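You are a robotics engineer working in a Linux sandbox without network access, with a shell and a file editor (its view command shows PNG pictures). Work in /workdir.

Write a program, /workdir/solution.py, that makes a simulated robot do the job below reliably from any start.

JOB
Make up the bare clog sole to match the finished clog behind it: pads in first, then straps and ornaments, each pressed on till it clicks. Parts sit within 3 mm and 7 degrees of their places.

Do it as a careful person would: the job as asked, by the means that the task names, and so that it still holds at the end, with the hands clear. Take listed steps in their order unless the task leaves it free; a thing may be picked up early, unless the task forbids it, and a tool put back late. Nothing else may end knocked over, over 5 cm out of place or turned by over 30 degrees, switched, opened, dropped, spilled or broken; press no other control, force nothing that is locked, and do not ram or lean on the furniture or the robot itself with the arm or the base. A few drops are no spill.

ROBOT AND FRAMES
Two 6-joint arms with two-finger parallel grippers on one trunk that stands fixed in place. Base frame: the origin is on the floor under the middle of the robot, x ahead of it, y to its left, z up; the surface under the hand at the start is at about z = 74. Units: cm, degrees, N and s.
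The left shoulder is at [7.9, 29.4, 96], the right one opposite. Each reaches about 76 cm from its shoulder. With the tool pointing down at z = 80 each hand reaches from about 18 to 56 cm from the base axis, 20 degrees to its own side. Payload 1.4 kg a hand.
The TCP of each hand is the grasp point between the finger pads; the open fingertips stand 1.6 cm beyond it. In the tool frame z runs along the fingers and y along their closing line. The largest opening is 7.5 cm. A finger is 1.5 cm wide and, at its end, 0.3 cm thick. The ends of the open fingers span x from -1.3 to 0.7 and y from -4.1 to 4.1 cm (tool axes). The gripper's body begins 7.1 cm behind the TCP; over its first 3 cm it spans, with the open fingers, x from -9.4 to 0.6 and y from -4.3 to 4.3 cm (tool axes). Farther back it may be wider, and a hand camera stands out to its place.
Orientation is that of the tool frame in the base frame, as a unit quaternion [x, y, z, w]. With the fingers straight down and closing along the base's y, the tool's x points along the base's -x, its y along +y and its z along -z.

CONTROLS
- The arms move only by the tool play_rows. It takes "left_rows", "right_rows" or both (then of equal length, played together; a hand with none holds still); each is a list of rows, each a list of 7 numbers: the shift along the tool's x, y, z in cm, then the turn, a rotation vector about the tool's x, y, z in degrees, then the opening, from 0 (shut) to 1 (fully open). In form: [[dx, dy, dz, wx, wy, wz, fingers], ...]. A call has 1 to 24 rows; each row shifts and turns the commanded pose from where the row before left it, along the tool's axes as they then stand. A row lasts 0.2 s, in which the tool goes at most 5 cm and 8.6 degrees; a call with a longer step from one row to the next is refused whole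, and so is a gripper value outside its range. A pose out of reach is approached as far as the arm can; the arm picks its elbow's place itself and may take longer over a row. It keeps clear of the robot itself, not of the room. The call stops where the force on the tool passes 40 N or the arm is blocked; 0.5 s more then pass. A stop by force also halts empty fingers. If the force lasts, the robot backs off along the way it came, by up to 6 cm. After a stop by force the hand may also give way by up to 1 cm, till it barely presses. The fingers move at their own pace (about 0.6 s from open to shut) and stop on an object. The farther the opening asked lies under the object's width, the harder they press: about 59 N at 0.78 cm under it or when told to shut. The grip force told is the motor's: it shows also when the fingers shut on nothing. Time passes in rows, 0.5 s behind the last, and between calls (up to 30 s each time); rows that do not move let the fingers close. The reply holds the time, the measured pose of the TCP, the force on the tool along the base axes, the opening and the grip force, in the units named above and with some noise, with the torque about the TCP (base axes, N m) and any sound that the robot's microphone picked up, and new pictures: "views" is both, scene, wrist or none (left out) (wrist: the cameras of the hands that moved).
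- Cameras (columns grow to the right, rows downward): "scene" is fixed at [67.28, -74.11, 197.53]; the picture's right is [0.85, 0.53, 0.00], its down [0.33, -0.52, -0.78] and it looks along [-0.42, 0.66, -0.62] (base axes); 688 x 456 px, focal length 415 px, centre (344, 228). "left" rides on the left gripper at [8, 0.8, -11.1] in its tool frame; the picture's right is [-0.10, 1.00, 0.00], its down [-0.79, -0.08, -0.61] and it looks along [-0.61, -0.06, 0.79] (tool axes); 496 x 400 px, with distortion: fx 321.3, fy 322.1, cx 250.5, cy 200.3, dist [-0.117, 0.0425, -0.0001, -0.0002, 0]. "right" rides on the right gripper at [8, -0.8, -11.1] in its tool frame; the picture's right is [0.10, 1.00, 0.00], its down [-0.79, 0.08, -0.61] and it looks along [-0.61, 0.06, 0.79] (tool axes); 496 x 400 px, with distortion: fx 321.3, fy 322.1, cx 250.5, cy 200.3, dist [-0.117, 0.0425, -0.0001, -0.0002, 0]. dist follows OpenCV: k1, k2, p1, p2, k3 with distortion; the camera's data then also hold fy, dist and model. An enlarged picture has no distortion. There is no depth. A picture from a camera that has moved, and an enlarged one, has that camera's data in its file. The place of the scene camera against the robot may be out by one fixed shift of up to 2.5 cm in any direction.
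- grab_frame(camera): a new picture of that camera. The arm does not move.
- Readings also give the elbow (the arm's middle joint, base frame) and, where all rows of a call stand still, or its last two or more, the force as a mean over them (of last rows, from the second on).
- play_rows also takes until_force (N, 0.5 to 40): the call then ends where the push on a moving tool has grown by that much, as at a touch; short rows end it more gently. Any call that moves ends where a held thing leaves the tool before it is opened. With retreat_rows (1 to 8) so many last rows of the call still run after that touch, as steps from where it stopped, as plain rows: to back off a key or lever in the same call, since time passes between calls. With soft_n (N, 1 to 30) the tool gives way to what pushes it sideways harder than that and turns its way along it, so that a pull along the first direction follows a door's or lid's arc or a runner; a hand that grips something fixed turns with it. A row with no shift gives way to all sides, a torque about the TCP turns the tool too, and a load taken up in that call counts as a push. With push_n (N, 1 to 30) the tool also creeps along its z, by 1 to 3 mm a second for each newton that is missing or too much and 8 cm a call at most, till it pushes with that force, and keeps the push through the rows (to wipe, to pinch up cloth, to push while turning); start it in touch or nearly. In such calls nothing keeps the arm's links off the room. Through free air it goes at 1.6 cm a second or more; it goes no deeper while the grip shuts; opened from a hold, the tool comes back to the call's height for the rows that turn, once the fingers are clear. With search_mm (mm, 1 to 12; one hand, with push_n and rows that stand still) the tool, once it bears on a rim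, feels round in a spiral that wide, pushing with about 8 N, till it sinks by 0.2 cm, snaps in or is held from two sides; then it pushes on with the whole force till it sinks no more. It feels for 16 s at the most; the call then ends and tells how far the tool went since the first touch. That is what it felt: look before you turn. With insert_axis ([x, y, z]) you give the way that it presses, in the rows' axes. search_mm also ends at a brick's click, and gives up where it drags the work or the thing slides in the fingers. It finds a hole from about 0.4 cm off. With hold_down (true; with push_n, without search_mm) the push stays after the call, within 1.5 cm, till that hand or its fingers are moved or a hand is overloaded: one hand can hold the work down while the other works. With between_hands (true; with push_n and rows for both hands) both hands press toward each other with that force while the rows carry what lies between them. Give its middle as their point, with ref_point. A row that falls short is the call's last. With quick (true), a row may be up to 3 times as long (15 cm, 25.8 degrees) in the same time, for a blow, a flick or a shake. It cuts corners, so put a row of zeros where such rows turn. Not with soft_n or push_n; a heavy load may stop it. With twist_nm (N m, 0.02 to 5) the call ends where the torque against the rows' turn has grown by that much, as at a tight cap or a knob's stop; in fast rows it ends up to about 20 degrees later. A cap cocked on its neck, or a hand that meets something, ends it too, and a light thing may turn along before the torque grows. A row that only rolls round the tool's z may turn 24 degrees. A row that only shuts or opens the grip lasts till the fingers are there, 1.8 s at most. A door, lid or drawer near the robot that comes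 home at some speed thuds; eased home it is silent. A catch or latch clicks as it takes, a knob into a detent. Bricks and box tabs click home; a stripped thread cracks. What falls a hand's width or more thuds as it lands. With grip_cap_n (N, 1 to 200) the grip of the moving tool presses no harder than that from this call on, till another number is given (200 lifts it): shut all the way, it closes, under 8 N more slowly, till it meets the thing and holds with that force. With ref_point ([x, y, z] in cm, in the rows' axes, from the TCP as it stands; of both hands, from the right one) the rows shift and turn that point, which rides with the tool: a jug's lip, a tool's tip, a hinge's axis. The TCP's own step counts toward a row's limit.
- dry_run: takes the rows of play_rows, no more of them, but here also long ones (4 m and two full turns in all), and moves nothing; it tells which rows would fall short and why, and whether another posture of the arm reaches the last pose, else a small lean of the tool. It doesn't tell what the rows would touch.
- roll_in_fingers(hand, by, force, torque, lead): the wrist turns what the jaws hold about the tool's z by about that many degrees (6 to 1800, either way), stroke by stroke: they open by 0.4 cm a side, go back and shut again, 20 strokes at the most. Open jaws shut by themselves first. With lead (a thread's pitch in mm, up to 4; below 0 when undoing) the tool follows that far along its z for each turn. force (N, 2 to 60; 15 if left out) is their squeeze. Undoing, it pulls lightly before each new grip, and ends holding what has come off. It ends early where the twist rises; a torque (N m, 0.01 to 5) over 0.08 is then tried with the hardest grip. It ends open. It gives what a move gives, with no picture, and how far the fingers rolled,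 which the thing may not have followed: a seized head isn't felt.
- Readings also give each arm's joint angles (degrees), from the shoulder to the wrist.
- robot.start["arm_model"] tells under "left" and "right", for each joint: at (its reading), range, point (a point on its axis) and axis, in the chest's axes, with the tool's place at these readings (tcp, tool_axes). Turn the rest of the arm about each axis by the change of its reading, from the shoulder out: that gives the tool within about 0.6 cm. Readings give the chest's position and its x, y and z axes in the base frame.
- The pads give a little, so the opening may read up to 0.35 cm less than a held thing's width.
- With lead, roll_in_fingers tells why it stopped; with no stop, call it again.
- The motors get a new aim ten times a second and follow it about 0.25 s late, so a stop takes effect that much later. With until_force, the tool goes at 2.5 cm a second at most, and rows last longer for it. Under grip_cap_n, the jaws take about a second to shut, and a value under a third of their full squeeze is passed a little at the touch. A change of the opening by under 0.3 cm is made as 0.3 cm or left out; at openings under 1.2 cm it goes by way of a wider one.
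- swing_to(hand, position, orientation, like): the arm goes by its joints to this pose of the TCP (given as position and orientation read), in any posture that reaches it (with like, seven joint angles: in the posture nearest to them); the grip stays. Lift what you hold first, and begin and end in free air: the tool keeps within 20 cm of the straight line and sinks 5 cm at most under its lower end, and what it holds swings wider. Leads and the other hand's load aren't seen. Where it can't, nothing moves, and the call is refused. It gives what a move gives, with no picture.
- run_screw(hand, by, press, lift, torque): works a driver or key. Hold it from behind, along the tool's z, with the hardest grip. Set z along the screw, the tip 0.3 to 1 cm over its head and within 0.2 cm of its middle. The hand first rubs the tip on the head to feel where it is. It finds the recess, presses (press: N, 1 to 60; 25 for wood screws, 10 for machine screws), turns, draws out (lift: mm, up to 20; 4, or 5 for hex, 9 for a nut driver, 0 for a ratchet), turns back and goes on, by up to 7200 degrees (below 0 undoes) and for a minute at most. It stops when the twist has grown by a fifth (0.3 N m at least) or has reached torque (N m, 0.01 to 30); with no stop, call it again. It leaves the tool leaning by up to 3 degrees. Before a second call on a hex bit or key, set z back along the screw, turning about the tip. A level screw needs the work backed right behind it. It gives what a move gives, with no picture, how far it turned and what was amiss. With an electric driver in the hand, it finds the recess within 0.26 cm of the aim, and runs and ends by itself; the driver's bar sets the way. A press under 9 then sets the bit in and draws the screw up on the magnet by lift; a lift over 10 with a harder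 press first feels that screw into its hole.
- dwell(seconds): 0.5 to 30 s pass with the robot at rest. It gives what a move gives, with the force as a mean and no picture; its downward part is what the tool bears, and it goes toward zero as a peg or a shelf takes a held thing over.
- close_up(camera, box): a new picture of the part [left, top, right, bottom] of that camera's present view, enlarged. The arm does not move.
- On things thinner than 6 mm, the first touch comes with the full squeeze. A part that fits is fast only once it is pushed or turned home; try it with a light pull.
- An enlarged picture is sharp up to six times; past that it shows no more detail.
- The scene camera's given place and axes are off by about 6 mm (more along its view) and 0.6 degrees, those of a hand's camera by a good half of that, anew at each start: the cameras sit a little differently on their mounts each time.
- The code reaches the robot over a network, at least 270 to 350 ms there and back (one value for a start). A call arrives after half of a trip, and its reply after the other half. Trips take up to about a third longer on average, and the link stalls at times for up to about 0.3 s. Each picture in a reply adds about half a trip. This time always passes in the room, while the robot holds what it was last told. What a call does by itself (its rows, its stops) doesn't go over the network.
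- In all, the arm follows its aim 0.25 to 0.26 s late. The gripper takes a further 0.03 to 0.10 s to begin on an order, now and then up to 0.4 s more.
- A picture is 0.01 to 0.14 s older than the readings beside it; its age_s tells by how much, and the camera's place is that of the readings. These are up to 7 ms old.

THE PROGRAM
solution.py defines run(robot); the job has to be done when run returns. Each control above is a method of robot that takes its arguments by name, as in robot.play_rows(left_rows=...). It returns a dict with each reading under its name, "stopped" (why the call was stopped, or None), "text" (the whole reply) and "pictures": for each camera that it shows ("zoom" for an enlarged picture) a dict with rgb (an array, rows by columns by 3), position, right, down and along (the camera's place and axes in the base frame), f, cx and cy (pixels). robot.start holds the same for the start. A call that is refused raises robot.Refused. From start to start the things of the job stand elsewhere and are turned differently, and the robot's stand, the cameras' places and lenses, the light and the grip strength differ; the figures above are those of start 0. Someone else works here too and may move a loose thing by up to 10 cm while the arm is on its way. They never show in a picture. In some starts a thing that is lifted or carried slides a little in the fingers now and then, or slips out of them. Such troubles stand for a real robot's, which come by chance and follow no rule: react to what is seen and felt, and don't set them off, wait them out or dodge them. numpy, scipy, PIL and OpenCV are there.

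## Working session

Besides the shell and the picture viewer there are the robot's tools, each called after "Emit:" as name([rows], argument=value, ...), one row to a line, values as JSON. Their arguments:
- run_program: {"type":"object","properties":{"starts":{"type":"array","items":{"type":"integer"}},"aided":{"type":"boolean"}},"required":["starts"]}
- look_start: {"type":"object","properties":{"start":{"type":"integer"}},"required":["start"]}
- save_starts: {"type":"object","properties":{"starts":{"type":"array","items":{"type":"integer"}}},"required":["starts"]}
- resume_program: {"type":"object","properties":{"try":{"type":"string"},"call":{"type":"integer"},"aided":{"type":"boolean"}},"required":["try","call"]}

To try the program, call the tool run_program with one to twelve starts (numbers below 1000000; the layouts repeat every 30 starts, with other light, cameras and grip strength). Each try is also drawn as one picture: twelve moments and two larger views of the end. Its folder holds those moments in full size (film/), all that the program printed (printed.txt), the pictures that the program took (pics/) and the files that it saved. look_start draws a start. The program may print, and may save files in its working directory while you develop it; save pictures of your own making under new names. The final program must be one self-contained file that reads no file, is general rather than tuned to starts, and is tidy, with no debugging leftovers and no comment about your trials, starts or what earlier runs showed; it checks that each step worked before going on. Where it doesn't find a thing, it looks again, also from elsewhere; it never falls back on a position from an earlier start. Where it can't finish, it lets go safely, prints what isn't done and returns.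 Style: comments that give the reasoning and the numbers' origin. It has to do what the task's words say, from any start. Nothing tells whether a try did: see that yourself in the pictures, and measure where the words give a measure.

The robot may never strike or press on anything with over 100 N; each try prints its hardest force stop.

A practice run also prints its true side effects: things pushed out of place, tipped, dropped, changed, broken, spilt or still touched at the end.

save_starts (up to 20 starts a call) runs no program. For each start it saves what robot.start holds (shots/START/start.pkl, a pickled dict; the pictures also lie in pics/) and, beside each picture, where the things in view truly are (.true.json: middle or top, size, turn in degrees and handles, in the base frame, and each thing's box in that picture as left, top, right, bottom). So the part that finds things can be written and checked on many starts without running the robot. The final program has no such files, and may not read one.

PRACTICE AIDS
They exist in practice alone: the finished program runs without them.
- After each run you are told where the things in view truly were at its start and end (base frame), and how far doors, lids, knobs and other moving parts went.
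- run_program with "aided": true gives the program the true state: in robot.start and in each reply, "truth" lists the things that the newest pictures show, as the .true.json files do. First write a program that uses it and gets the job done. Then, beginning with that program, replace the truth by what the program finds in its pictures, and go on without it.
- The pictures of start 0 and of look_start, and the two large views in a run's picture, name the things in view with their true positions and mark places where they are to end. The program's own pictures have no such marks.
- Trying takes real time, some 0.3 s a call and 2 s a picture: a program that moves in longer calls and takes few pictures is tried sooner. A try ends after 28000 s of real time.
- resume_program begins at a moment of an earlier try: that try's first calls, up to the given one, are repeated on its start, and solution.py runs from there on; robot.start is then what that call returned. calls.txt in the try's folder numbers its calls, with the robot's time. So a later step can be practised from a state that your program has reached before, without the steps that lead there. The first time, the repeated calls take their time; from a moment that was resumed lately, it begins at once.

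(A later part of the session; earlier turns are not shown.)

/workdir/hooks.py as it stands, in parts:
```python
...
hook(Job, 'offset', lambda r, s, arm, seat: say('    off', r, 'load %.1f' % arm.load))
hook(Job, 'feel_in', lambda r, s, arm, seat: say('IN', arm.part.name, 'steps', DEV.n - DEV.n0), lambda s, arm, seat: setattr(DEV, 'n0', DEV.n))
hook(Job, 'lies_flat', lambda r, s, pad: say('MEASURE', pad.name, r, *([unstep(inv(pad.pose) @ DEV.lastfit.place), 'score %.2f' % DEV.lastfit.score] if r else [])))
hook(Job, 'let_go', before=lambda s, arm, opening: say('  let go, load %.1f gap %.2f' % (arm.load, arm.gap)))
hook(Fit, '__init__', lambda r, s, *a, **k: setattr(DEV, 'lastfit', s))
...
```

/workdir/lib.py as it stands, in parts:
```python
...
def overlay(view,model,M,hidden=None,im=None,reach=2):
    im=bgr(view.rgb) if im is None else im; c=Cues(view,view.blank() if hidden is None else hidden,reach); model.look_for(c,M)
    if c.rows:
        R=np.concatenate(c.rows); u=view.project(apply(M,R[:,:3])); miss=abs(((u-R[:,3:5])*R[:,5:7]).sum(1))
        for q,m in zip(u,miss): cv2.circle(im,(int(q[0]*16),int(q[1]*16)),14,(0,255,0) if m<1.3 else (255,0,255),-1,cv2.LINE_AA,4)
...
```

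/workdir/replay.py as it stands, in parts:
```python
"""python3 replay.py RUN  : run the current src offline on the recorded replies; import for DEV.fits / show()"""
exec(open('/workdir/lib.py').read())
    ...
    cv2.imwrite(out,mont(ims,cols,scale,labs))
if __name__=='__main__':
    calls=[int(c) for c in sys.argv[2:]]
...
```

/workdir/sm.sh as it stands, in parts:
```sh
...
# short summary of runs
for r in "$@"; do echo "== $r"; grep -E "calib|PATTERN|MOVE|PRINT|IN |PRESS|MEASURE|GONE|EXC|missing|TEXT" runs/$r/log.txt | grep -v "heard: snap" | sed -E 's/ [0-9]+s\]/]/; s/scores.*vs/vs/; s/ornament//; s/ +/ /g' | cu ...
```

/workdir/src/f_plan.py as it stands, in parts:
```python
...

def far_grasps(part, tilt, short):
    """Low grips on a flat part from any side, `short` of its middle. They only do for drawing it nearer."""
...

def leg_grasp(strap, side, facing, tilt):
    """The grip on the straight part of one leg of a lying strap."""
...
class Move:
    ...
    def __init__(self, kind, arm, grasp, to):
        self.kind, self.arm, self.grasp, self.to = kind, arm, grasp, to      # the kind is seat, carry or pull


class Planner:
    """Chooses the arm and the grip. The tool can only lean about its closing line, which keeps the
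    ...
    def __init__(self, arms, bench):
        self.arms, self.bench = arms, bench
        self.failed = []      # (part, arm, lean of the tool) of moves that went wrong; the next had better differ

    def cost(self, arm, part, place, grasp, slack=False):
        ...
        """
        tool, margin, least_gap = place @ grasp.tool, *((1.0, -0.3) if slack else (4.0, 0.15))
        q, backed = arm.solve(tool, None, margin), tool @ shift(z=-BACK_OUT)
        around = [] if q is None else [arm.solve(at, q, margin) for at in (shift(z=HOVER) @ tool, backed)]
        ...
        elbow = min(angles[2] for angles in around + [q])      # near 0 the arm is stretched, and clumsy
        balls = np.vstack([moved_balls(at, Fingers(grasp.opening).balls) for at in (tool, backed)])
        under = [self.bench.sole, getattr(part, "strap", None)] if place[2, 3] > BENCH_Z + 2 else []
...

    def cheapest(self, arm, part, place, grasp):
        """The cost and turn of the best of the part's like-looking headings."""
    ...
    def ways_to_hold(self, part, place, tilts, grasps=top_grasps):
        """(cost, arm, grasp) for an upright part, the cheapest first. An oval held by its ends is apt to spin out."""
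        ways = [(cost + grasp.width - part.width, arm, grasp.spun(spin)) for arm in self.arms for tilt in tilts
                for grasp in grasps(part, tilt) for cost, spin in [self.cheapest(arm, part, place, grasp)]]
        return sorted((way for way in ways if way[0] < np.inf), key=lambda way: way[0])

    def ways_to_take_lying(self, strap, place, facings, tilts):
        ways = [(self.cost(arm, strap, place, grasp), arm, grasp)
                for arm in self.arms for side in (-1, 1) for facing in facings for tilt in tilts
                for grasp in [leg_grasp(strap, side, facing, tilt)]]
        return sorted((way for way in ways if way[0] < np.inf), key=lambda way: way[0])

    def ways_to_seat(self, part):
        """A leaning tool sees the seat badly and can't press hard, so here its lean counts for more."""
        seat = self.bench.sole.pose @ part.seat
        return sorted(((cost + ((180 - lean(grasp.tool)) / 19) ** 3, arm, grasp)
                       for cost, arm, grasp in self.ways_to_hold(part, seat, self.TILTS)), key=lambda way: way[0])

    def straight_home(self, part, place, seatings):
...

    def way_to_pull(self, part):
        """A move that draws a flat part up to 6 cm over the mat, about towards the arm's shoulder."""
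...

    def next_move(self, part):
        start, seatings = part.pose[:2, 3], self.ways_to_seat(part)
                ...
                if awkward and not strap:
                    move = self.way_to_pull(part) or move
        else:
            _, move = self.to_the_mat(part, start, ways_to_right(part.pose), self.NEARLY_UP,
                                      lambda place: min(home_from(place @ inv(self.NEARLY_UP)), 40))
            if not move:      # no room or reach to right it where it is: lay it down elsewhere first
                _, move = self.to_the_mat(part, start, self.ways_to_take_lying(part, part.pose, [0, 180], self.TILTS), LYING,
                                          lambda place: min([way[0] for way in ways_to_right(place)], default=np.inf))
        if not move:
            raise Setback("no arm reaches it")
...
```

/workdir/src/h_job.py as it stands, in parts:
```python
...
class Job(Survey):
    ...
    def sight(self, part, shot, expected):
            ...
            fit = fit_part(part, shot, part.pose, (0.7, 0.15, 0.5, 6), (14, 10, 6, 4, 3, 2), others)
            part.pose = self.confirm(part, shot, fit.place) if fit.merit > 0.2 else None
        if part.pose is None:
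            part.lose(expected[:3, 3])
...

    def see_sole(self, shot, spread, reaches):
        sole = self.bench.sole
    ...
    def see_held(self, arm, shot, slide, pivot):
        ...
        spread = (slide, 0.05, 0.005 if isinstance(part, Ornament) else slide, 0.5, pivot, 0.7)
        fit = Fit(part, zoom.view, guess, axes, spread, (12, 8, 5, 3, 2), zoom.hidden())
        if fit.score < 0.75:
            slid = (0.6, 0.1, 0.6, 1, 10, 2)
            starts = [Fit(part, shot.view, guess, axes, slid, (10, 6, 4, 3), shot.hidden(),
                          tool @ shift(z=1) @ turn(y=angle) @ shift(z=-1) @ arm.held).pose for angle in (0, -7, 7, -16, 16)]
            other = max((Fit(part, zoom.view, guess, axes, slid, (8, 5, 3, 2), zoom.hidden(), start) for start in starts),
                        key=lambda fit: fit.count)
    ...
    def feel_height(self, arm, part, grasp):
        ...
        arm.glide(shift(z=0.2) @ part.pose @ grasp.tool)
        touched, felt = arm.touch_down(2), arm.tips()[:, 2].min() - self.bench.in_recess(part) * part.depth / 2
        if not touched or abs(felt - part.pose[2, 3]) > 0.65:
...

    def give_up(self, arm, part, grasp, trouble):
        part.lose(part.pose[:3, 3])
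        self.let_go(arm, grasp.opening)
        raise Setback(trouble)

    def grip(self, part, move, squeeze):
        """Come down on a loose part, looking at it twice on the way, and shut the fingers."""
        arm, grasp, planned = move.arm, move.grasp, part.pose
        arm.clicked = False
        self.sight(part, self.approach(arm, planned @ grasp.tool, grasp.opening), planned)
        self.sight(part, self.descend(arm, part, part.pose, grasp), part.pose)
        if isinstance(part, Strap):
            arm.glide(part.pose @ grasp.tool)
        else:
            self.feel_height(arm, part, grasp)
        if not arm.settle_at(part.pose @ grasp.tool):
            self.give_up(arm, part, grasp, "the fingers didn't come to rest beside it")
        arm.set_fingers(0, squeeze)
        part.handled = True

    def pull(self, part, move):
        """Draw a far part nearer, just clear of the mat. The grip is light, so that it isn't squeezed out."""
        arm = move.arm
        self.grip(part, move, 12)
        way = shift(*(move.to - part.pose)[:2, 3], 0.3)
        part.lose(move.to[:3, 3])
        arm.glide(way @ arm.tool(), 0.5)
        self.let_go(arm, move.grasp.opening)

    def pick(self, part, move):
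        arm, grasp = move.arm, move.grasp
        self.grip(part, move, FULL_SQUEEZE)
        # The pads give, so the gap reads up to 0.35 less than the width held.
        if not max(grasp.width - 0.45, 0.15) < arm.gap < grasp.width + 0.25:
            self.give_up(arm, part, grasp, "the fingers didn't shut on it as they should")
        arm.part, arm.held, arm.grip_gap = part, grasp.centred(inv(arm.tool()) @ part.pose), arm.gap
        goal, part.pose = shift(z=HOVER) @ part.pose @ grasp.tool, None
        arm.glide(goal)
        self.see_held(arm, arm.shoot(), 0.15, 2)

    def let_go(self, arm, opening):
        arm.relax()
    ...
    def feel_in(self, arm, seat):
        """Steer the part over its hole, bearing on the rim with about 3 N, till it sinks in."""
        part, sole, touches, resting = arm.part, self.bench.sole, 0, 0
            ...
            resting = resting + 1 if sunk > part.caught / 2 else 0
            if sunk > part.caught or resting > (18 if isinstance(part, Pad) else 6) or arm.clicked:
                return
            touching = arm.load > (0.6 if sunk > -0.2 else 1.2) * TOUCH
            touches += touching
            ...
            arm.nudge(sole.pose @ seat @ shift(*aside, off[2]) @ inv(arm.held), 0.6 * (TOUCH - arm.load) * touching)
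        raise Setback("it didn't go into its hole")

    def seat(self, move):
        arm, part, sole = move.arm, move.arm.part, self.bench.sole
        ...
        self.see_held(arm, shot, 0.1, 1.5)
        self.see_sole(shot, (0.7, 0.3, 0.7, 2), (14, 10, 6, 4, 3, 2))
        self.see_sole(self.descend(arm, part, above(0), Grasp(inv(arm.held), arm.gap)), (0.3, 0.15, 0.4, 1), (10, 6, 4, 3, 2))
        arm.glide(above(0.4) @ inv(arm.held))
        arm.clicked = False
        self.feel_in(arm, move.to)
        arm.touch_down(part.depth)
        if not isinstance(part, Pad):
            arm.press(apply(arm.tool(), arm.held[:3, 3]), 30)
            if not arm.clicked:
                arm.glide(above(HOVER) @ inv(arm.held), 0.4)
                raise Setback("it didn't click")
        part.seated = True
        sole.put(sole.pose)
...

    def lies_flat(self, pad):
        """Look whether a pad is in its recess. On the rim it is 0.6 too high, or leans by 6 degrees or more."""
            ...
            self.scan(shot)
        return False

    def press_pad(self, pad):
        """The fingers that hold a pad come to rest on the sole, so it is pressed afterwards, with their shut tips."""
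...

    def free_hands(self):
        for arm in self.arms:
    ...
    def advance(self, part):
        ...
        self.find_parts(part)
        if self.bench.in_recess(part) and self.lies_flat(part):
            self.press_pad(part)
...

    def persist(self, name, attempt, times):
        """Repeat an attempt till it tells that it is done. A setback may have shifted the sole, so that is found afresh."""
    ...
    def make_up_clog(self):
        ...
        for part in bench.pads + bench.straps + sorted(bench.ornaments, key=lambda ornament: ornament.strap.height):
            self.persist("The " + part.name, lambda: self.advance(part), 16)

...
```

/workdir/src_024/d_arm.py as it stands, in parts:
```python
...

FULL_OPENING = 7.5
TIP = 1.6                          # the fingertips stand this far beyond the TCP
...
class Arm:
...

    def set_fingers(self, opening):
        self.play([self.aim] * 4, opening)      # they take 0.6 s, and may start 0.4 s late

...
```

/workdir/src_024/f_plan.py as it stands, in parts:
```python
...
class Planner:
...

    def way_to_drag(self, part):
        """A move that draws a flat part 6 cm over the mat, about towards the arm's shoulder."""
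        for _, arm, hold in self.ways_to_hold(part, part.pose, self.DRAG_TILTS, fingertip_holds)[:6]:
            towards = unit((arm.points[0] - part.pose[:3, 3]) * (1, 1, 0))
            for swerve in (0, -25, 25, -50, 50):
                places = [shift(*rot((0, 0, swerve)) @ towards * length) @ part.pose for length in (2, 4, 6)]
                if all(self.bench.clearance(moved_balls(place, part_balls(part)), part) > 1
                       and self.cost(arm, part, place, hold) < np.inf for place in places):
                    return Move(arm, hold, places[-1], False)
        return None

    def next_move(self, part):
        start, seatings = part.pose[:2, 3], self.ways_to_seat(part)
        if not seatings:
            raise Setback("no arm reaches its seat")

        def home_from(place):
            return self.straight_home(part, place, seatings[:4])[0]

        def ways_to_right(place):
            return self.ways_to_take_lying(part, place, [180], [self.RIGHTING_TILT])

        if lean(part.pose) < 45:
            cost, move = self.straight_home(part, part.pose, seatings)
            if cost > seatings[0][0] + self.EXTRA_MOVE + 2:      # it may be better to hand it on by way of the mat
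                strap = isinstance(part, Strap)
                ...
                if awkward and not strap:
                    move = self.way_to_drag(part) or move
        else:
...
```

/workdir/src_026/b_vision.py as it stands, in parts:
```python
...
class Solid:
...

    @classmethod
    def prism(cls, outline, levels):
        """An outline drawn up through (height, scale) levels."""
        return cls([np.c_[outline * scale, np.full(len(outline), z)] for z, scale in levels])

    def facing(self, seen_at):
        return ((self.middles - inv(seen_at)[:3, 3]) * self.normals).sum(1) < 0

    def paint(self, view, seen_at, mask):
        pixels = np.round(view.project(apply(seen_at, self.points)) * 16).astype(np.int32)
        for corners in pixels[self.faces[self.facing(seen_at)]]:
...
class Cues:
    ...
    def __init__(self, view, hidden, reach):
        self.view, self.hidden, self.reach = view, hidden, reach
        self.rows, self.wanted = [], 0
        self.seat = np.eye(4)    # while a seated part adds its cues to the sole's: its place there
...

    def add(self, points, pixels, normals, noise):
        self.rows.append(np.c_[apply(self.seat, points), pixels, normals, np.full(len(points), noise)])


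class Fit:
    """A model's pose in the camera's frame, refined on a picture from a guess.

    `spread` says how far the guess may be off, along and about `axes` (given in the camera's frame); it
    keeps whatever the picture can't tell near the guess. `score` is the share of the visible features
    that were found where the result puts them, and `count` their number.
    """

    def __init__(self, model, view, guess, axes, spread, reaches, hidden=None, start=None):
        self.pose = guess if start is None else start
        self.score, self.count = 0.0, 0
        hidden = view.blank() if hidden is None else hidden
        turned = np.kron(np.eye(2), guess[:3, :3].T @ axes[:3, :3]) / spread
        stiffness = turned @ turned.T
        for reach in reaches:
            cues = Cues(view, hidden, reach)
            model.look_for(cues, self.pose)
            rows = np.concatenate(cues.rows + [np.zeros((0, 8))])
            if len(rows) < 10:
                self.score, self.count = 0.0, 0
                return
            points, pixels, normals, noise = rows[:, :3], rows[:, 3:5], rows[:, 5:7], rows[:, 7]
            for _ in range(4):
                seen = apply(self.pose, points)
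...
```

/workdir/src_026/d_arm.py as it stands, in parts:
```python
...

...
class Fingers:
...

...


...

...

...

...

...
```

```bash
cd /workdir && cat > t59.py <<'E'
import io,contextlib,sys
run_,a,b=sys.argv[1],int(sys.argv[2]),int(sys.argv[3]); sys.argv=['x']
src=open('replay.py').read().split("if __name__")[0]; exec(src)
S=[]
def aft(r,arm,*x,**k):
    if DEV.n>=a: S.append('%d %s z %.2f tips %.2f load %4.1f q %s aim-q %s bias %s'%(DEV.n,sys._getframe(2).f_code.co_name[:5],arm.tool()[2,3],arm.tips()[:,2].min(),arm.load,arm.q[1:4],(arm.aim-arm.q)[1:4],arm.bias[1:4]))
hook(Arm,'play',aft)
with contextlib.redirect_stdout(io.StringIO()): replay(run_,b)
_print('\n'.join(S))
E
python3 t59.py 026_start21 705 735 | sed -E 's/ +/ /g'
```

```text
707 follo z 76.85 tips 75.17 load 0.0 q [70.8 44.46 40.2 ] aim-q [ 1.37 -0.78 0.94] bias [ 0.74 -1.94 1.75]
708 nudge z 76.66 tips 74.98 load 0.1 q [71.12 44.22 40.28] aim-q [ 1.21 -0.47 0.67] bias [ 0.71 -1.72 1.63]
709 nudge z 76.22 tips 74.54 load 1.1 q [71.71 43.93 40.28] aim-q [ 0.82 -0.1 0.42] bias [ 0.71 -1.72 1.63]
710 nudge z 76.08 tips 74.40 load 2.1 q [71.71 44.25 40. ] aim-q [ 1.16 -0.31 0.29] bias [ 0.71 -1.72 1.63]
711 nudge z 76.13 tips 74.44 load 3.0 q [71.93 43.74 40.22] aim-q [ 1.19 0.29 -0.41] bias [ 0.71 -1.72 1.63]
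712 nudge z 76.10 tips 74.41 load 3.9 q [72.06 43.52 40.36] aim-q [ 1.26 0.64 -0.88] bias [ 0.71 -1.72 1.63]
713 nudge z 76.08 tips 74.40 load 2.1 q [71.99 43.68 40.34] aim-q [ 0.71 0.5 -0.22] bias [ 0.71 -1.72 1.63]
714 nudge z 76.14 tips 74.45 load 0.5 q [71.92 43.71 40.34] aim-q [0.34 0.49 0.35] bias [ 0.71 -1.72 1.63]
715 nudge z 76.10 tips 74.41 load 1.8 q [71.62 44.4 39.94] aim-q [ 0.35 -0.17 1.31] bias [ 0.71 -1.72 1.63]
716 nudge z 76.12 tips 74.44 load 0.5 q [71.91 43.76 40.28] aim-q [-0.22 0.45 1.43] bias [ 0.71 -1.72 1.63]
717 nudge z 76.14 tips 74.45 load -0.3 q [71.56 44.4 40.07] aim-q [-0.06 -0.17 2.15] bias [ 0.71 -1.72 1.63]
718 nudge z 76.14 tips 74.45 load -1.0 q [71.49 44.54 40.01] aim-q [-0.13 -0.31 2.32] bias [ 0.71 -1.72 1.63]
719 nudge z 76.12 tips 74.43 load 0.2 q [71.65 44.27 40.14] aim-q [-0.41 -0.06 2.27] bias [ 0.71 -1.72 1.63]
720 nudge z 76.12 tips 74.43 load -0.6 q [71.6 44.35 40.14] aim-q [-0.52 -0.15 2.41] bias [ 0.71 -1.72 1.63]
721 nudge z 76.15 tips 74.47 load -1.0 q [71.65 44.15 40.31] aim-q [-0.72 0.05 2.34] bias [ 0.71 -1.72 1.63]
722 nudge z 76.14 tips 74.45 load -1.0 q [71.7 44.06 40.41] aim-q [-0.9 0.14 2.32] bias [ 0.71 -1.72 1.63]
723 nudge z 76.16 tips 74.47 load -0.3 q [71.73 43.94 40.53] aim-q [-1.07 0.27 2.26] bias [ 0.71 -1.72 1.63]
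724 nudge z 76.14 tips 74.45 load -0.5 q [71.62 44.11 40.78] aim-q [-1.08 0.13 2.03] bias [ 0.71 -1.72 1.63]
725 nudge z 76.20 tips 74.51 load 0.1 q [71.28 44.49 41.29] aim-q [-0.84 -0.25 1.02] bias [ 0.71 -1.72 1.63]
726 nudge z 76.24 tips 74.55 load -0.5 q [71.22 44.54 41.31] aim-q [-0.86 -0.2 0.57] bias [ 0.71 -1.72 1.63]
727 nudge z 76.28 tips 74.59 load -1.4 q [71.22 44.53 41.05] aim-q [-0.92 -0.07 0.37] bias [ 0.71 -1.72 1.63]
728 nudge z 76.37 tips 74.68 load -0.8 q [71.22 44.41 40.86] aim-q [-0.94 0.12 0.11] bias [ 0.71 -1.72 1.63]
729 nudge z 76.38 tips 74.69 load -0.2 q [71.11 44.82 39.95] aim-q [-0.3 -0.22 0.56] bias [ 0.71 -1.72 1.63]
730 relax z 76.43 tips 74.74 load 0.2 q [71.36 44.23 40.18] aim-q [ 0.03 -0.87 1.15] bias [ 0.71 -1.72 1.63]
731 nudge z 76.71 tips 75.03 load -0.5 q [71.56 43.13 41.19] aim-q [-0.15 0.3 0.21] bias [ 0.71 -1.72 1.63]
732 nudge z 76.54 tips 74.85 load 0.1 q [71.56 43.51 40.89] aim-q [0.38 0.08 0.54] bias [ 0.71 -1.72 1.63]
733 nudge z 76.19 tips 74.51 load 1.5 q [71.18 45.05 39.83] aim-q [ 1.18 -1.3 1.53] bias [ 0.71 -1.72 1.63]
734 nudge z 76.37 tips 74.68 load 0.8 q [71.34 44.28 40.53] aim-q [ 0.56 -0.56 0.76] bias [ 0.71 -1.72 1.63]
735 relax z 76.73 tips 75.05 load 1.0 q [71.97 42.26 41.62] aim-q [-0.01 0.55 0.29] bias [ 0.71 -1.72 1.63]
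```

```bash
cd /workdir && cat ed.py && cat > e1.py <<'E'
from ed import edit
edit('src/b_vision.py',
(('''    def add(self, points, pixels, normals, noise):''',None),
'''    def add(self, points, pixels, normals, noise):
        self.rows = np.vstack([self.rows, np.c_[apply(self.seat, points), pixels, normals, np.full(len(points), noise)]])

    def misses(self, seen_at):
        """For each cue: by how many pixels the model misses it, its noise, and the miss's slopes for a step of the model."""
        points, pixels, normals, noise = np.split(self.rows, (3, 5, 7), axis=1)
        seen = apply(seen_at, points)
        pull = normals * self.view.focal / seen[:, 2:]
        pull = np.c_[pull, -(pull * seen[:, :2]).sum(1) / seen[:, 2]] @ seen_at[:3, :3]
        return np.c_[((self.view.project(seen) - pixels) * normals).sum(1), noise, pull, np.radians(np.cross(points, pull))]


class Fit:
    """A model's pose, refined from a guess on one picture or more.

    Each sight is a view, its mask of what is hidden, and the pose in the camera's frame of the frame that
    the guess is given in. `spread` says how far the guess may be off, along and about `axes`; it keeps
    whatever the pictures can't tell near the guess. `score` is the share of the visible features that
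    were found where the result puts them, and `count` their number.
    """

    def __init__(self, model, sights, guess, axes, spread, reaches, start=None):
        self.pose = guess if start is None else start
        turned = np.kron(np.eye(2), guess[:3, :3].T @ axes[:3, :3]) / spread
        stiffness = turned @ turned.T
        for reach in reaches:
            self.score, self.count = 0.0, 0
            found = [(Cues(view, hidden, reach), frame) for view, hidden, frame in sights]
            for cues, frame in found:
                model.look_for(cues, frame @ self.pose)
            if sum(len(cues.rows) for cues, _ in found) < 10:
                return
            for _ in range(4):
                rows = np.vstack([cues.misses(frame @ self.pose) for cues, frame in found])
                miss, noise, slopes = rows[:, 0], rows[:, 1], rows[:, 2:]
                # Cauchy weights drop false edges; a wide search makes all of them less certain.
                scale = max(0.6, reach / 4)
                weight = 1 / (1 + (miss / scale) ** 2) / (noise * scale * 2) ** 2
                drift = unstep(inv(guess) @ self.pose)
                change = np.linalg.solve(slopes.T * weight @ slopes + stiffness,
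                                         slopes.T @ (weight * miss) + stiffness @ drift)
                self.pose = self.pose @ step(-change)
            self.count = int((np.abs(miss) < 1.3).sum())
            self.score = self.count / sum(cues.wanted for cues, _ in found)


'''),
("self.rows, self.wanted = [], 0","self.rows, self.wanted = np.zeros((0, 8)), 0"))
edit('src/e_find.py',
('''    camera, spread = shot.camera, np.repeat(spread, (2, 1, 2, 1))
    fit = Fit(thing, shot.view, inv(camera) @ place, inv(camera), spread, reaches, shot.hidden(others))
    fit.place = camera @ fit.pose
''','''    to_camera, spread = inv(shot.camera), np.repeat(spread, (2, 1, 2, 1))
    fit = Fit(thing, [shot.sight(others=others)], to_camera @ place, to_camera, spread, reaches)
    fit.place = shot.camera @ fit.pose
'''))
edit('src/d_arm.py',
('''        return cv2.dilate(mask, np.ones((2 * margin + 1,) * 2))
''','''        return cv2.dilate(mask, np.ones((2 * margin + 1,) * 2))

    def sight(self, frame=np.eye(4), others=()):
        return self.view, self.hidden(others), frame
'''),
('''        self.told, self.gap = told, reply[side + "_grip_width"]
''','''        self.gap = reply[side + "_grip_width"]
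'''),
('''"""Command these joint angles, a row each."""''','''"""Command these joint angles, a row each; gives the last reply."""'''),
('''                raise Setback("it slipped out of the fingers")
''','''                raise Setback("it slipped out of the fingers")
        return reply
'''),
(('''    def settle_at(self, goal):''','''    def touch_down('''),
'''    def settle_at(self, goal):
        """Come to rest within 2 mm of a pose and 1 mm of its height (1.7 mm if it is hard); tells whether it did."""
        relaxed = False
        for tolerance in np.linspace(0.08, 0.17, 50):
            miss = difference(goal, self.tool())
            there = abs(miss[2]) < tolerance and np.linalg.norm(miss[:2]) < 0.2
            if there and relaxed or self.load > 3 * TOUCH:
                return there
            relaxed = there
            self.relax() if there else self.nudge(goal)
        return False

'''),
(('''    def shoot(self):''','''    def zoom('''),
'''    def shoot(self):
        """A picture at rest. Without the two still rows it may show the end of the move before."""
        return Shot(self, self.play([self.aim] * 2, views="wrist")["pictures"][self.side])

'''))
edit('src/g_survey.py',
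('''        fit = Fit(shot.fingers, shot.view, tool, tool, spread, (14, 10, 6, 4, 3, 2))''',
 '''        fit = Fit(shot.fingers, [(shot.view, shot.view.blank(), np.eye(4))], tool, tool, spread, (14, 10, 6, 4, 3, 2))'''),
('''        return [Fit(zoom.fingers, zoom.view, tool, tool, spread, (4, 3, 2), start=fit.pose)]''',
 '''        return [Fit(zoom.fingers, [(zoom.view, zoom.view.blank(), np.eye(4))], tool, tool, spread, (4, 3, 2), fit.pose)]'''))
edit('src/f_plan.py',
(('''def far_grasps(''','''def leg_grasp('''),''),
('''# the kind is seat, carry or pull''','''# the kind is seat, carry or drag'''),
('''        self.failed = []      # (part, arm, lean of the tool) of moves that went wrong; the next had better differ''',
 '''        self.failed = []      # moves with the present part that went wrong; the next had better differ'''),
('''        tool, margin, least_gap = place @ grasp.tool, *((1.0, -0.3) if slack else (4.0, 0.15))
        q, backed''','''        tool, margin, least_gap = place @ grasp.tool, *((1.0, -0.3) if slack else (4.0, 0.15))
        q, backed'''),
(('''        balls = np.vstack([moved_balls(at, Fingers(grasp.opening)''','''    def cheapest('''),
'''        # A part on the mat may be seen a few millimetres too high or low, but the hand goes by the part.
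        under = [self.bench.sole, getattr(part, "strap", None)] if place[2, 3] > BENCH_Z + 2 else []
        raised = shift(z=0 if under else BENCH_Z - apply(place, part.solid.points)[:, 2].min())
        balls = np.vstack([moved_balls(raised @ at, Fingers(grasp.opening).balls) for at in (tool, backed)])
        gap = min(self.bench.clearance(balls, part, *under), (balls[:, 2] - BENCH_Z - balls[:, 3])[balls[:, 3] > 1].min() - 1)
        if gap < least_gap:
            return np.inf
        outside = self.bench.beyond_mat(balls[(balls[:, 3] > 1.4) & (balls[:, 2] - balls[:, 3] < BENCH_Z + 7)])
        view = np.linspace(apply(shift(z=HOVER) @ tool, CAMERA_AT), apply(tool, (0, 0, TIP - 0.5)), 12)[1:-1]
        hidden = self.bench.clearance(np.c_[view, np.full(len(view), 0.3)], part, *under) < 0
        failures = sum(move.arm is arm and abs(lean(move.grasp.tool) - lean(grasp.tool)) < 3 for move in self.failed)
        return ((max(55 - elbow, 0) / 12) ** 2 + (q[5] / 90) ** 2 + ((q[4] - 90) / 35) ** 2 + (180 - lean(tool)) / 20
                + 2 * max(1 - gap, 0) + max(outside - 2, 0) + 6 * hidden + 2 * failures)

'''),
('''    def ways_to_seat(self, part):
        """A leaning tool sees the seat badly and can't press hard, so here its lean counts for more."""
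        seat = self.bench.sole.pose @ part.seat
        return sorted(((cost + ((180 - lean(grasp.tool)) / 19) ** 3, arm, grasp)
                       for cost, arm, grasp in self.ways_to_hold(part, seat, self.TILTS)), key=lambda way: way[0])
''','''    def ways_to_touch(self, part, point, tilts):
        """Ways to set the shut fingertips on a point of a part. With the camera turned aside they reach farthest."""
        ways = []
        for arm in self.arms:
            for tilt, yaw in ((a, b) for a in tilts for b in (0, -45, 45, -90, 90)):
                tool = turn(z=arm.bearing(point)) @ turn(y=-tilt) @ turn(z=yaw) @ DOWN
                grasp = Grasp(inv(part.pose) @ shift(*(point - Fingers.lowest(tool))) @ tool, 0)
                ways.append((self.cost(arm, part, part.pose, grasp), arm, grasp))
        return best_first(ways)

    def for_pressing(self, ways):
        """A leaning tool sees the seat badly and can't press hard, so here its lean counts for more."""
        return best_first((cost + ((180 - lean(grasp.tool)) / 19) ** 3, arm, grasp) for cost, arm, grasp in ways)

    def ways_to_seat(self, part):
        return self.for_pressing(self.ways_to_hold(part, self.bench.sole.pose @ part.seat, self.TILTS))
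'''),
('''        ways = [(cost + grasp.width - part.width, arm, grasp.spun(spin)) for arm in self.arms for tilt in tilts
                for grasp in grasps(part, tilt) for cost, spin in [self.cheapest(arm, part, place, grasp)]]
        return sorted((way for way in ways if way[0] < np.inf), key=lambda way: way[0])
''','''        return best_first((cost + grasp.width - part.width, arm, grasp.spun(spin)) for arm in self.arms for tilt in tilts
                          for grasp in grasps(part, tilt) for cost, spin in [self.cheapest(arm, part, place, grasp)])
'''),
('''        ways = [(self.cost(arm, strap, place, grasp), arm, grasp)
                for arm in self.arms for side in (-1, 1) for facing in facings for tilt in tilts
                for grasp in [leg_grasp(strap, side, facing, tilt)]]
        return sorted((way for way in ways if way[0] < np.inf), key=lambda way: way[0])
''','''        grasps = [leg_grasp(strap, side, facing, tilt) for side in (-1, 1) for facing in facings for tilt in tilts]
        return best_first((self.cost(arm, strap, place, grasp), arm, grasp) for arm in self.arms for grasp in grasps)
'''),
('''class Planner:''','''def best_first(ways):
    return sorted((way for way in ways if way[0] < np.inf), key=lambda way: way[0])


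class Planner:'''),
(('''    def way_to_pull(self, part):''','''    def next_move('''),
'''    def way_to_drag(self, part):
        """A move that drags a flat part over the mat, under the fingertips, to where it is easier to take."""
        def trouble(place):
            holds = self.ways_to_hold(part, place, self.TILTS[2::2])
            return (min([way[0] for way in holds] + [30])
                    + min(np.linalg.norm((place[:3, 3] - arm.points[0])[:2]) for arm in self.arms) / 2)

        best = (trouble(part.pose) - 1, None)
        near = shift(-max(part.width / 2 - 1.2, 0), 0, part.height)      # 1.2 inside its near edge, so that it trails
        ways = self.ways_to_touch(part, part.pose[:3, 3] + near[:3, 3], self.STRAP_TILTS[2:])
        for direction in range(0, 360, 20):
            usable = ways[:8]
            for length in range(2, 13, 2):
                place = shift(*rot((0, 0, direction)) @ (length, 0, 0)) @ part.pose
                balls = moved_balls(place, part_balls(part))
                usable = [way for way in usable if self.cost(way[1], part, place, way[2]) < np.inf]
                if not usable or self.bench.clearance(balls, part) < 1 or self.bench.beyond_mat([place[:3, 3]]) > 3:
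                    break
                if length % 4 == 0 or length == 2:
                    cost, arm, grasp = usable[0]
                    option = (trouble(place) + (cost - ways[0][0]) / 2 + length / 5, Move("drag", arm, grasp, place))
                    best = min(best, option, key=lambda option: option[0])
        return best[1]

'''),
('''move = self.way_to_pull(part) or move''','''move = self.way_to_drag(part) or move'''),
('''            _, move = self.to_the_mat(part, start, ways_to_right(part.pose), self.NEARLY_UP,
                                      lambda place: min(home_from(place @ inv(self.NEARLY_UP)), 40))
            if not move:      # no room or reach to right it where it is: lay it down elsewhere first
                _, move = self.to_the_mat(part, start, self.ways_to_take_lying(part, part.pose, [0, 180], self.TILTS), LYING,
                                          lambda place: min([way[0] for way in ways_to_right(place)], default=np.inf))
''','''            ways = ways_to_right(part.pose)
            _, move = self.to_the_mat(part, start, ways, self.NEARLY_UP,
                                      lambda place: min(home_from(place @ inv(self.NEARLY_UP)), 40))
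            if not move or ways[0][0] > self.AWKWARD:      # little room or reach to right it: lay it down elsewhere first
                ways = self.ways_to_take_lying(part, part.pose, [0, 180], self.TILTS)
                move = self.to_the_mat(part, start, ways, LYING, lambda place: min(
                    [way[0] for way in ways_to_right(place)], default=np.inf))[1] or move
'''))
edit('src/d_arm.py',
('''    def look_for(self, cues, seen_at):
        others = cues.hidden
        cues.hidden = cv2.dilate(self.body''','''    @classmethod
    def lowest(cls, tool):
        """Where the shut fingers' ends touch a level surface: at their middle, or at a corner if the tool leans."""
        corners = apply(tool, [(x, 0, TIP) for x in cls.SECTIONS[0][1:3]])
        share = np.clip(0.5 + (corners[1, 2] - corners[0, 2]) / 0.2, 0, 1)
        return share * corners[0] + (1 - share) * corners[1]

    def look_for(self, cues, seen_at):
        others = cues.hidden
        cues.hidden = cv2.dilate(self.body'''),
(('''    def tips(self):''','''    def press('''),''),
('''    def solve(self, goal, near=None, margin=4.0):''','''    def bearing(self, point):
        return np.degrees(np.arctan2(point[1] - self.points[0, 1], point[0] - self.points[0, 0]))

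    def solve(self, goal, near=None, margin=4.0):'''),
('''            out = goal[:3, 3] - self.points[0]
            bearing = np.degrees(np.arctan2(out[1], out[0]))
''','''            bearing = self.bearing(goal[:3, 3])
'''))
edit('src/g_survey.py',
('''        out = np.asarray(point) - arm.points[0]
        bearing = np.degrees(np.arctan2(out[1], out[0]))
''',''),
('''tool = turn(z=bearing) @ turn(y=-tilt - lean_more)''','''tool = turn(z=arm.bearing(point)) @ turn(y=-tilt - lean_more)'''))
edit('src/h_job.py',
('''            part.pose = self.confirm(part, shot, fit.place) if fit.merit > 0.2 else None
''','''            if fit.shown < 0.4:      # hidden from here, so the look before has to do
                return
            part.pose = self.confirm(part, shot, fit.place) if fit.merit > 0.2 else None
'''),
('''        fit = Fit(part, zoom.view, guess, axes, spread, (12, 8, 5, 3, 2), zoom.hidden())''','''        fit = Fit(part, [zoom.sight()], guess, axes, spread, (12, 8, 5, 3, 2))'''),
('''            starts = [Fit(part, shot.view, guess, axes, slid, (10, 6, 4, 3), shot.hidden(),
''','''            starts = [Fit(part, [shot.sight()], guess, axes, slid, (10, 6, 4, 3),
'''),
('''Fit(part, zoom.view, guess, axes, slid, (8, 5, 3, 2), zoom.hidden(), start)''','''Fit(part, [zoom.sight()], guess, axes, slid, (8, 5, 3, 2), start)'''),
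('''arm.touch_down(2), arm.tips()[:, 2].min() - self''','''arm.touch_down(2), Fingers.lowest(arm.tool())[2] - self'''),
(('''    def give_up(self''','''    def let_go('''),
'''    def give_up(self, arm, part, grasp, trouble):
        part.lose(arm.tool()[:3, 3])
        self.let_go(arm, grasp.opening)
        raise Setback(trouble)

    def come_over(self, part, move):
        """Come down to just above a loose part, looking at it twice on the way."""
        arm, grasp, planned = move.arm, move.grasp, part.pose
        arm.clicked = False
        self.sight(part, self.approach(arm, planned @ grasp.tool, grasp.opening), planned)
        self.sight(part, self.descend(arm, part, part.pose, grasp), part.pose)

    def touch(self, arm, part, grasp):
        arm.glide(shift(z=0.8) @ part.pose @ grasp.tool)
        arm.clicked = False
        if not arm.touch_down(1.6):
            raise Setback("the fingertips didn't meet it")

    def drag(self, part, move):
        """The fingertips grip a part better than the mat does. A command 0.6 cm too low keeps some 5 N on it."""
        arm = move.arm
        self.come_over(part, move)
        self.touch(arm, part, move.grasp)
        way = shift(*(move.to - part.pose)[:2, 3], -0.6)
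        part.lose(move.to[:3, 3])
        arm.glide(way @ arm.tool(), 0.5, learn=False)
        arm.glide(shift(z=HOVER) @ arm.tool())

    def pick(self, part, move):
        arm, grasp = move.arm, move.grasp
        self.come_over(part, move)
        if isinstance(part, Strap):
            arm.glide(part.pose @ grasp.tool)
        else:
            self.feel_height(arm, part, grasp)
        if not arm.settle_at(part.pose @ grasp.tool):
            self.give_up(arm, part, grasp, "the fingers didn't come to rest beside it")
        arm.set_fingers(0)
        part.handled = True
        # The pads give, so the gap reads up to 0.35 less than the width held.
        if not max(grasp.width - 0.45, 0.15) < arm.gap < grasp.width + 0.25:
            self.give_up(arm, part, grasp, "the fingers didn't shut on it as they should")
        arm.part, arm.held, arm.grip_gap = part, grasp.centred(inv(arm.tool()) @ part.pose), arm.gap
        place, part.pose = part.pose, None
        if self.bench.sole.bears(place):
            self.lift_off(arm, grasp)
        arm.glide(shift(z=HOVER) @ place @ grasp.tool)
        self.see_held(arm, arm.shoot(), 0.15, 2)

    def lift_off(self, arm, grasp):
        """Lift the held part a little off the sole. If it is wedged, the sole comes along; then it is left in."""
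        sole = self.bench.sole
        self.see_sole(arm.shoot())
        arm.glide(shift(z=1.3) @ arm.tool(), 0.3)
        fit = fit_near(sole, arm.shoot(), sole.pose, (0.3, 0.15, 0.4, 1), (8, 6, 4, 3, 2))
        if fit.score < 0.6 or fit.place[2, 3] - sole.pose[2, 3] > 0.35:
            arm.clicked = False
            arm.touch_down(2)
            self.give_up(arm, arm.part, grasp, "it is wedged in the sole")

'''),
('''    def see_sole(self, shot, spread, reaches):''','''    def see_sole(self, shot, spread=(1, 0.3, 0.7, 3), reaches=(20, 14, 10, 6, 4, 3, 2)):'''),
('''        self.see_sole(shot, (0.7, 0.3, 0.7, 2), (14, 10, 6, 4, 3, 2))
        self.see_sole(self.descend(''','''        self.see_sole(shot)
        self.see_sole(self.descend('''),
('''        self.feel_in(arm, move.to)
        arm.touch_down(part.depth)
        if not isinstance(part, Pad):
            arm.press(apply(arm.tool(), arm.held[:3, 3]), 30)
            if not arm.clicked:
                arm.glide(above(HOVER) @ inv(arm.held), 0.4)
                raise Setback("it didn't click")
''','''        found = self.feel_in(arm, move.to)
        if found:
            arm.touch_down(part.depth)
            if not isinstance(part, Pad):
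                arm.press(apply(arm.tool(), arm.held[:3, 3]), 30)
        if not (found if isinstance(part, Pad) else arm.clicked):
            self.lift_off(arm, move.grasp)
            raise Setback("it didn't click" if found else "it didn't go into its hole")
'''),
('''with about 3 N, till it sinks in."""''','''with about 3 N; tells whether it sank in."""'''),
('''or arm.clicked:
                return
''','''or arm.clicked:
                return True
'''),
('''        raise Setback("it didn't go into its hole")

    def seat''','''        return False

    def seat'''),
(('''    def lies_flat(self, pad):''','''    def free_hands('''),
'''    def gauge(self, pad):
        """A pad's pose in its seat's frame, or None if it isn't near. One picture can't tell its height from its place."""
        sole, sights = self.bench.sole, []
        pad.seated = True
        sole.put(sole.pose)
        for yaw in (50, -50):
            shot = self.look_at(apply(pad.pose, (0, 0, pad.height)), 23, yaw)
            if shot:
                self.see_sole(shot)
                zoom = shot.arm.zoom(shot, apply(pad.pose, (0, 0, pad.height)), 14)
                sights.append(zoom.sight(fit_near(sole, zoom, sole.pose, (0.2, 0.1, 0.3, 0.5), (6, 4, 3, 2)).pose @ pad.seat))
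        fit = Fit(pad, sights, np.eye(4), np.eye(4), (0.5, 0.5, 0.5, 8, 8, 5), (22, 16, 12, 8, 5, 3, 2))
        return fit.pose if fit.score > 0.7 else None

    def press_pad(self, pad):
        """The fingers that hold a pad come to rest on the sole, so it is pressed afterwards, with their shut tips.

        It makes no click, so the cameras tell whether it is down. If it leans, its high side is pressed.
        """
        for presses in range(4):
            place = self.gauge(pad)
            if place is None or np.linalg.norm(place[:2, 3]) > 0.35 or abs(heading(place)) > 6:
                break
            rim = apply(place, pad.rim[0])
            high = rim[rim[:, 2].argmax()]
            if presses and high[2] - pad.height < 0.1 + 0.06 * presses and np.linalg.norm(place[:3, 3]) < 0.25:
                return True
            point = apply(pad.pose, (*high[:2] * min(lean(place) / 5, 0.6), pad.height))
            ways = self.planner.for_pressing(self.planner.ways_to_touch(pad, point, Planner.TILTS))
            if presses == 3 or not ways:
                break
            _, arm, grasp = ways[0]
            self.see_sole(self.approach(arm, pad.pose @ grasp.tool, 0))
            self.see_sole(self.descend(arm, pad, pad.pose, grasp))
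            self.touch(arm, pad, grasp)
            arm.press(Fingers.lowest(arm.tool()), 21)
            arm.glide(arm.tool() @ shift(z=-BACK_OUT))
        pad.lose(pad.pose[:3, 3])
        return False

'''),
(('''        if self.bench.in_recess(part) and self.lies_flat(part):''','''    def persist('''),
'''        if self.bench.in_recess(part) and self.press_pad(part):
            part.done = True
            return True
        self.find_parts(part)
        move = self.planner.next_move(part)
        self.planner.failed.append(move)
        if move.kind == "drag":
            self.drag(part, move)
        else:
            self.pick(part, move)
            (self.seat if move.kind == "seat" else self.put_down)(move)
        self.planner.failed = [move for move in self.planner.failed[:-1] if move.kind == "seat"]
        return part.done

'''),
('''            self.persist("The " + part.name''','''            self.planner.failed = []
            self.persist("The " + part.name'''))
edit('src/d_arm.py',
('''    def glide(self, goal, pace=1.0):''','''    def glide(self, goal, pace=1.0, learn=True):'''),
('''        self.follow(path)
''','''        self.follow(path, learn=learn)
'''),
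('''    def set_fingers(self, opening, squeeze=FULL_SQUEEZE):
        self.play([self.aim] * 5, opening, grip_cap_n=squeeze)      # they take up to 1 s, and may start 0.4 s late''',
'''    def set_fingers(self, opening):
        self.play([self.aim] * 5, opening)      # they take 0.6 s, and may start 0.4 s late'''),
('''FULL_OPENING, FULL_SQUEEZE = 7.5, 200''','''FULL_OPENING = 7.5'''))
E
python3 e1.py && grep -n "grip\b\|lies_flat\|tips()" hooks.py src/*.py | cut -c1-120
```

```text
def edit(f,*pairs):
    f='/workdir/'+f; s=open(f).read()
    for a,b in pairs:
        if isinstance(a,tuple):
            assert s.count(a[0])==1,(f,a,s.count(a[0])); i=s.index(a[0]); j=s.index(a[1],i+1) if a[1] else len(s); s=s[:i]+b+s[j:]
        else:
            assert s.count(a)==1,(f,a,s.count(a)); s=s.replace(a,b)
    open(f,'w').write(s)
hooks.py:14:hook(Job, 'grip', before=lambda s, part, move, *a: setattr(DEV, 'grasp', move.grasp))
hooks.py:18:hook(Job, 'lies_flat', lambda r, s, pad: say('MEASURE', pad.name, r, *([unstep(inv(pad.pose) @ DEV.lastfit.p
hooks.py:34:hook(Job, 'grip', lambda r, s, part, move, *a: say('  gripped gap %.2f of %.2f' % (move.arm.gap, move.grasp.
src/f_plan.py:3:HOVER = 2.5          # the last look before a grip or a fit is from this far above it
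src/f_plan.py:132:    """The grip on the straight part of one leg of a lying strap."""
src/f_plan.py:149:    """Chooses the arm and the grip. The tool can only lean about its closing line, which keeps the
src/f_plan.py:159:    AWKWARD = 12.0            # the cost of a grip with the arm all but stretched
src/h_job.py:109:        """The fingertips grip a part better than the mat does. A command 0.6 cm too low keeps some 5 N
```

```bash
cd /workdir && python3 - <<'E'
from ed import edit
edit('src/f_plan.py',
('''        near = shift(-max(part.width / 2 - 1.2, 0), 0, part.height)      # 1.2 inside its near edge, so that it trails
        ways = self.ways_to_touch(part, part.pose[:3, 3] + near[:3, 3], self.STRAP_TILTS[2:])
''','''        near = (-max(part.width / 2 - 1.2, 0), 0, part.height)      # 1.2 inside its near edge, so that it trails
        ways = self.ways_to_touch(part, part.pose[:3, 3] + near, self.STRAP_TILTS[2:])
'''))
edit('hooks.py',
("hook(Job, 'grip', before=lambda s, part, move, *a: setattr(DEV, 'grasp', move.grasp))","hook(Job, 'come_over', before=lambda s, part, move, *a: setattr(DEV, 'grasp', move.grasp))"),
(("hook(Job, 'lies_flat'","hook(Job, 'let_go'"),"hook(Job, 'gauge', lambda r, s, pad: say('MEASURE', pad.name, None if r is None else unstep(r), 'score %.2f' % DEV.lastfit.score, vs_truth(pad, pad.pose)))\n"),
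(("hook(Job, 'grip', lambda r",None),"""hook(Arm, 'set_fingers', lambda r, arm, o: o == 0 and say('  gripped gap %.2f of %.2f' % (arm.gap, DEV.grasp.width)))
hook(Job, 'touch', before=lambda s, arm, part, grasp: say('TOUCH', arm.side, 'tilt %.0f' % (180 - lean(part.pose @ grasp.tool)), 'q', arm.q))
hook(Job, 'lift_off', lambda r, s, arm, g: say('LIFT off ok'))
"""),
("say('IN', arm.part.name, 'steps'","say('IN', arm.part.name, r, 'steps'"))
E
sed -i 's/PRESS|MEASURE/PRESS|TOUCH|LIFT|MEASURE/' sm.sh; grep -n "c.rows" lib.py; sed -i 's/if c.rows:/if len(c.rows):/; s/R=np.concatenate(c.rows)/R=c.rows/' lib.py; cat tp.py; ./build.sh dev
```

```text
11:    if c.rows:
12:        R=np.concatenate(c.rows); u=view.project(apply(M,R[:,:3])); miss=abs(((u-R[:,3:5])*R[:,5:7]).sum(1))
"""offline planner test on the 30 true layouts"""
from lib import *
class Rb: pass
def layout(n):
    s=pickle.load(open(f'shots/{n}/start.pkl','rb')); r=Rb(); r.start=s
    arms=[Arm(r,'left'),Arm(r,'right')]; b=Bench(); T={}
    for f in sorted(_g.glob(f'shots/{n}/pics/*.true.json')):
        d=json.load(open(f)); d=d if isinstance(d,list) else d.get('things',d.get('truth'))
        for t in d: T[(t['name'],tuple(t['centre']))]=t
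    T=list(T.values()); get=lambda nm:[t for t in T if t['name']==nm]
    t=(get('bare clog sole')+[dict(centre=[45,15],yaw=-90)])[0]; b.sole.put(shift(*t['centre'][:2],77.4)@turn(z=t['yaw']))
    t=(get('finished clog')+get('pattern riser')+[dict(centre=[57.8+5*np.ceil((t['centre'][0]+18.5-57.8)/5)+5*(n in(9,11,29,22,15,18,24,13,19,25)),.5+5*round((t['centre'][1]-.5)/5)],yaw=-90)])[0]; c=shift(*t['centre'][:2],81.4)@turn(z=t['yaw']); half=np.array(RISER)/2
    b.pattern=[Block(c,(-half[0],-half[1],-7.4),(half[0],half[1],0)),Block(c,(-0.5,-4.5,0),(10.2,4.5,6.4))]; b.ceiling=83.6
    brass=get('brass ornament')
    for p in b.parts:
        L=[brass.pop()] if p.name.startswith('brass') and brass else get(p.name.replace(' pad',' clog pad').replace(' strap',' clog strap')) if not p.name.startswith('brass') else []
        if not L: continue
        t=L[0]
        p.pose=shift(*t['centre'][:2],74)@turn(z=t['yaw'])
        if t['tilt']>45: p.pose=p.pose@shift(x=-(p.height+.55)/2)@LYING
    br=b.ornaments[:2]
    for i,st in enumerate(b.straps):
        o=b.ornaments[2] if i==1 else br.pop(); o.strap,o.seat=st,st.seat@shift(z=st.height)
    cells=np.moveaxis(np.indices(b.mat.shape),0,-1)+WORK_AREA[0]+.5
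    b.mat=(cells[...,0]>b.sole.pose[0,3]-22)&(cells[...,0]<76)&(cells[...,1]>b.sole.pose[1,3]-30)&(cells[...,1]<b.sole.pose[1,3]+32)
    b.mat_outline=cv2.convexHull(cells[b.mat].astype(np.float32))
    return arms,b
import glob as _g
if __name__=='__main__':
  for n in map(int,sys.argv[1:] or range(30)):
    arms,b=layout(n); P=Planner(arms,b); out=[]; t0=time.time()
    for p in b.parts:
        if p.pose is None: out.append('?'); continue
        s=p.name[:2]+':'
        for _ in range(4):
            try: m=P.next_move(p)
            except Setback as e: s+='FAIL'; break
            m.home=m.kind=='seat'; to=b.sole.pose@m.to if m.home else m.to; q=m.arm.solve(to@m.grasp.tool)
            s+='%s%.0f'%(('pull' if m.kind=='pull' else '')+m.arm.side[0].upper(),180-lean(p.pose@m.grasp.tool))+('(%.0f)'%q[2] if m.home else '>')
            if m.home: break
            p.pose=m.to if not 3<lean(m.to)<20 else m.to@inv(P.NEARLY_UP)
        p.seated=True; b.sole.put(b.sole.pose); out.append(s)
    print(n,'sole',b.sole.pose[:2,3].round(),round(heading(b.sole.pose)),' '.join(out),'%.0fs'%(time.time()-t0))
```

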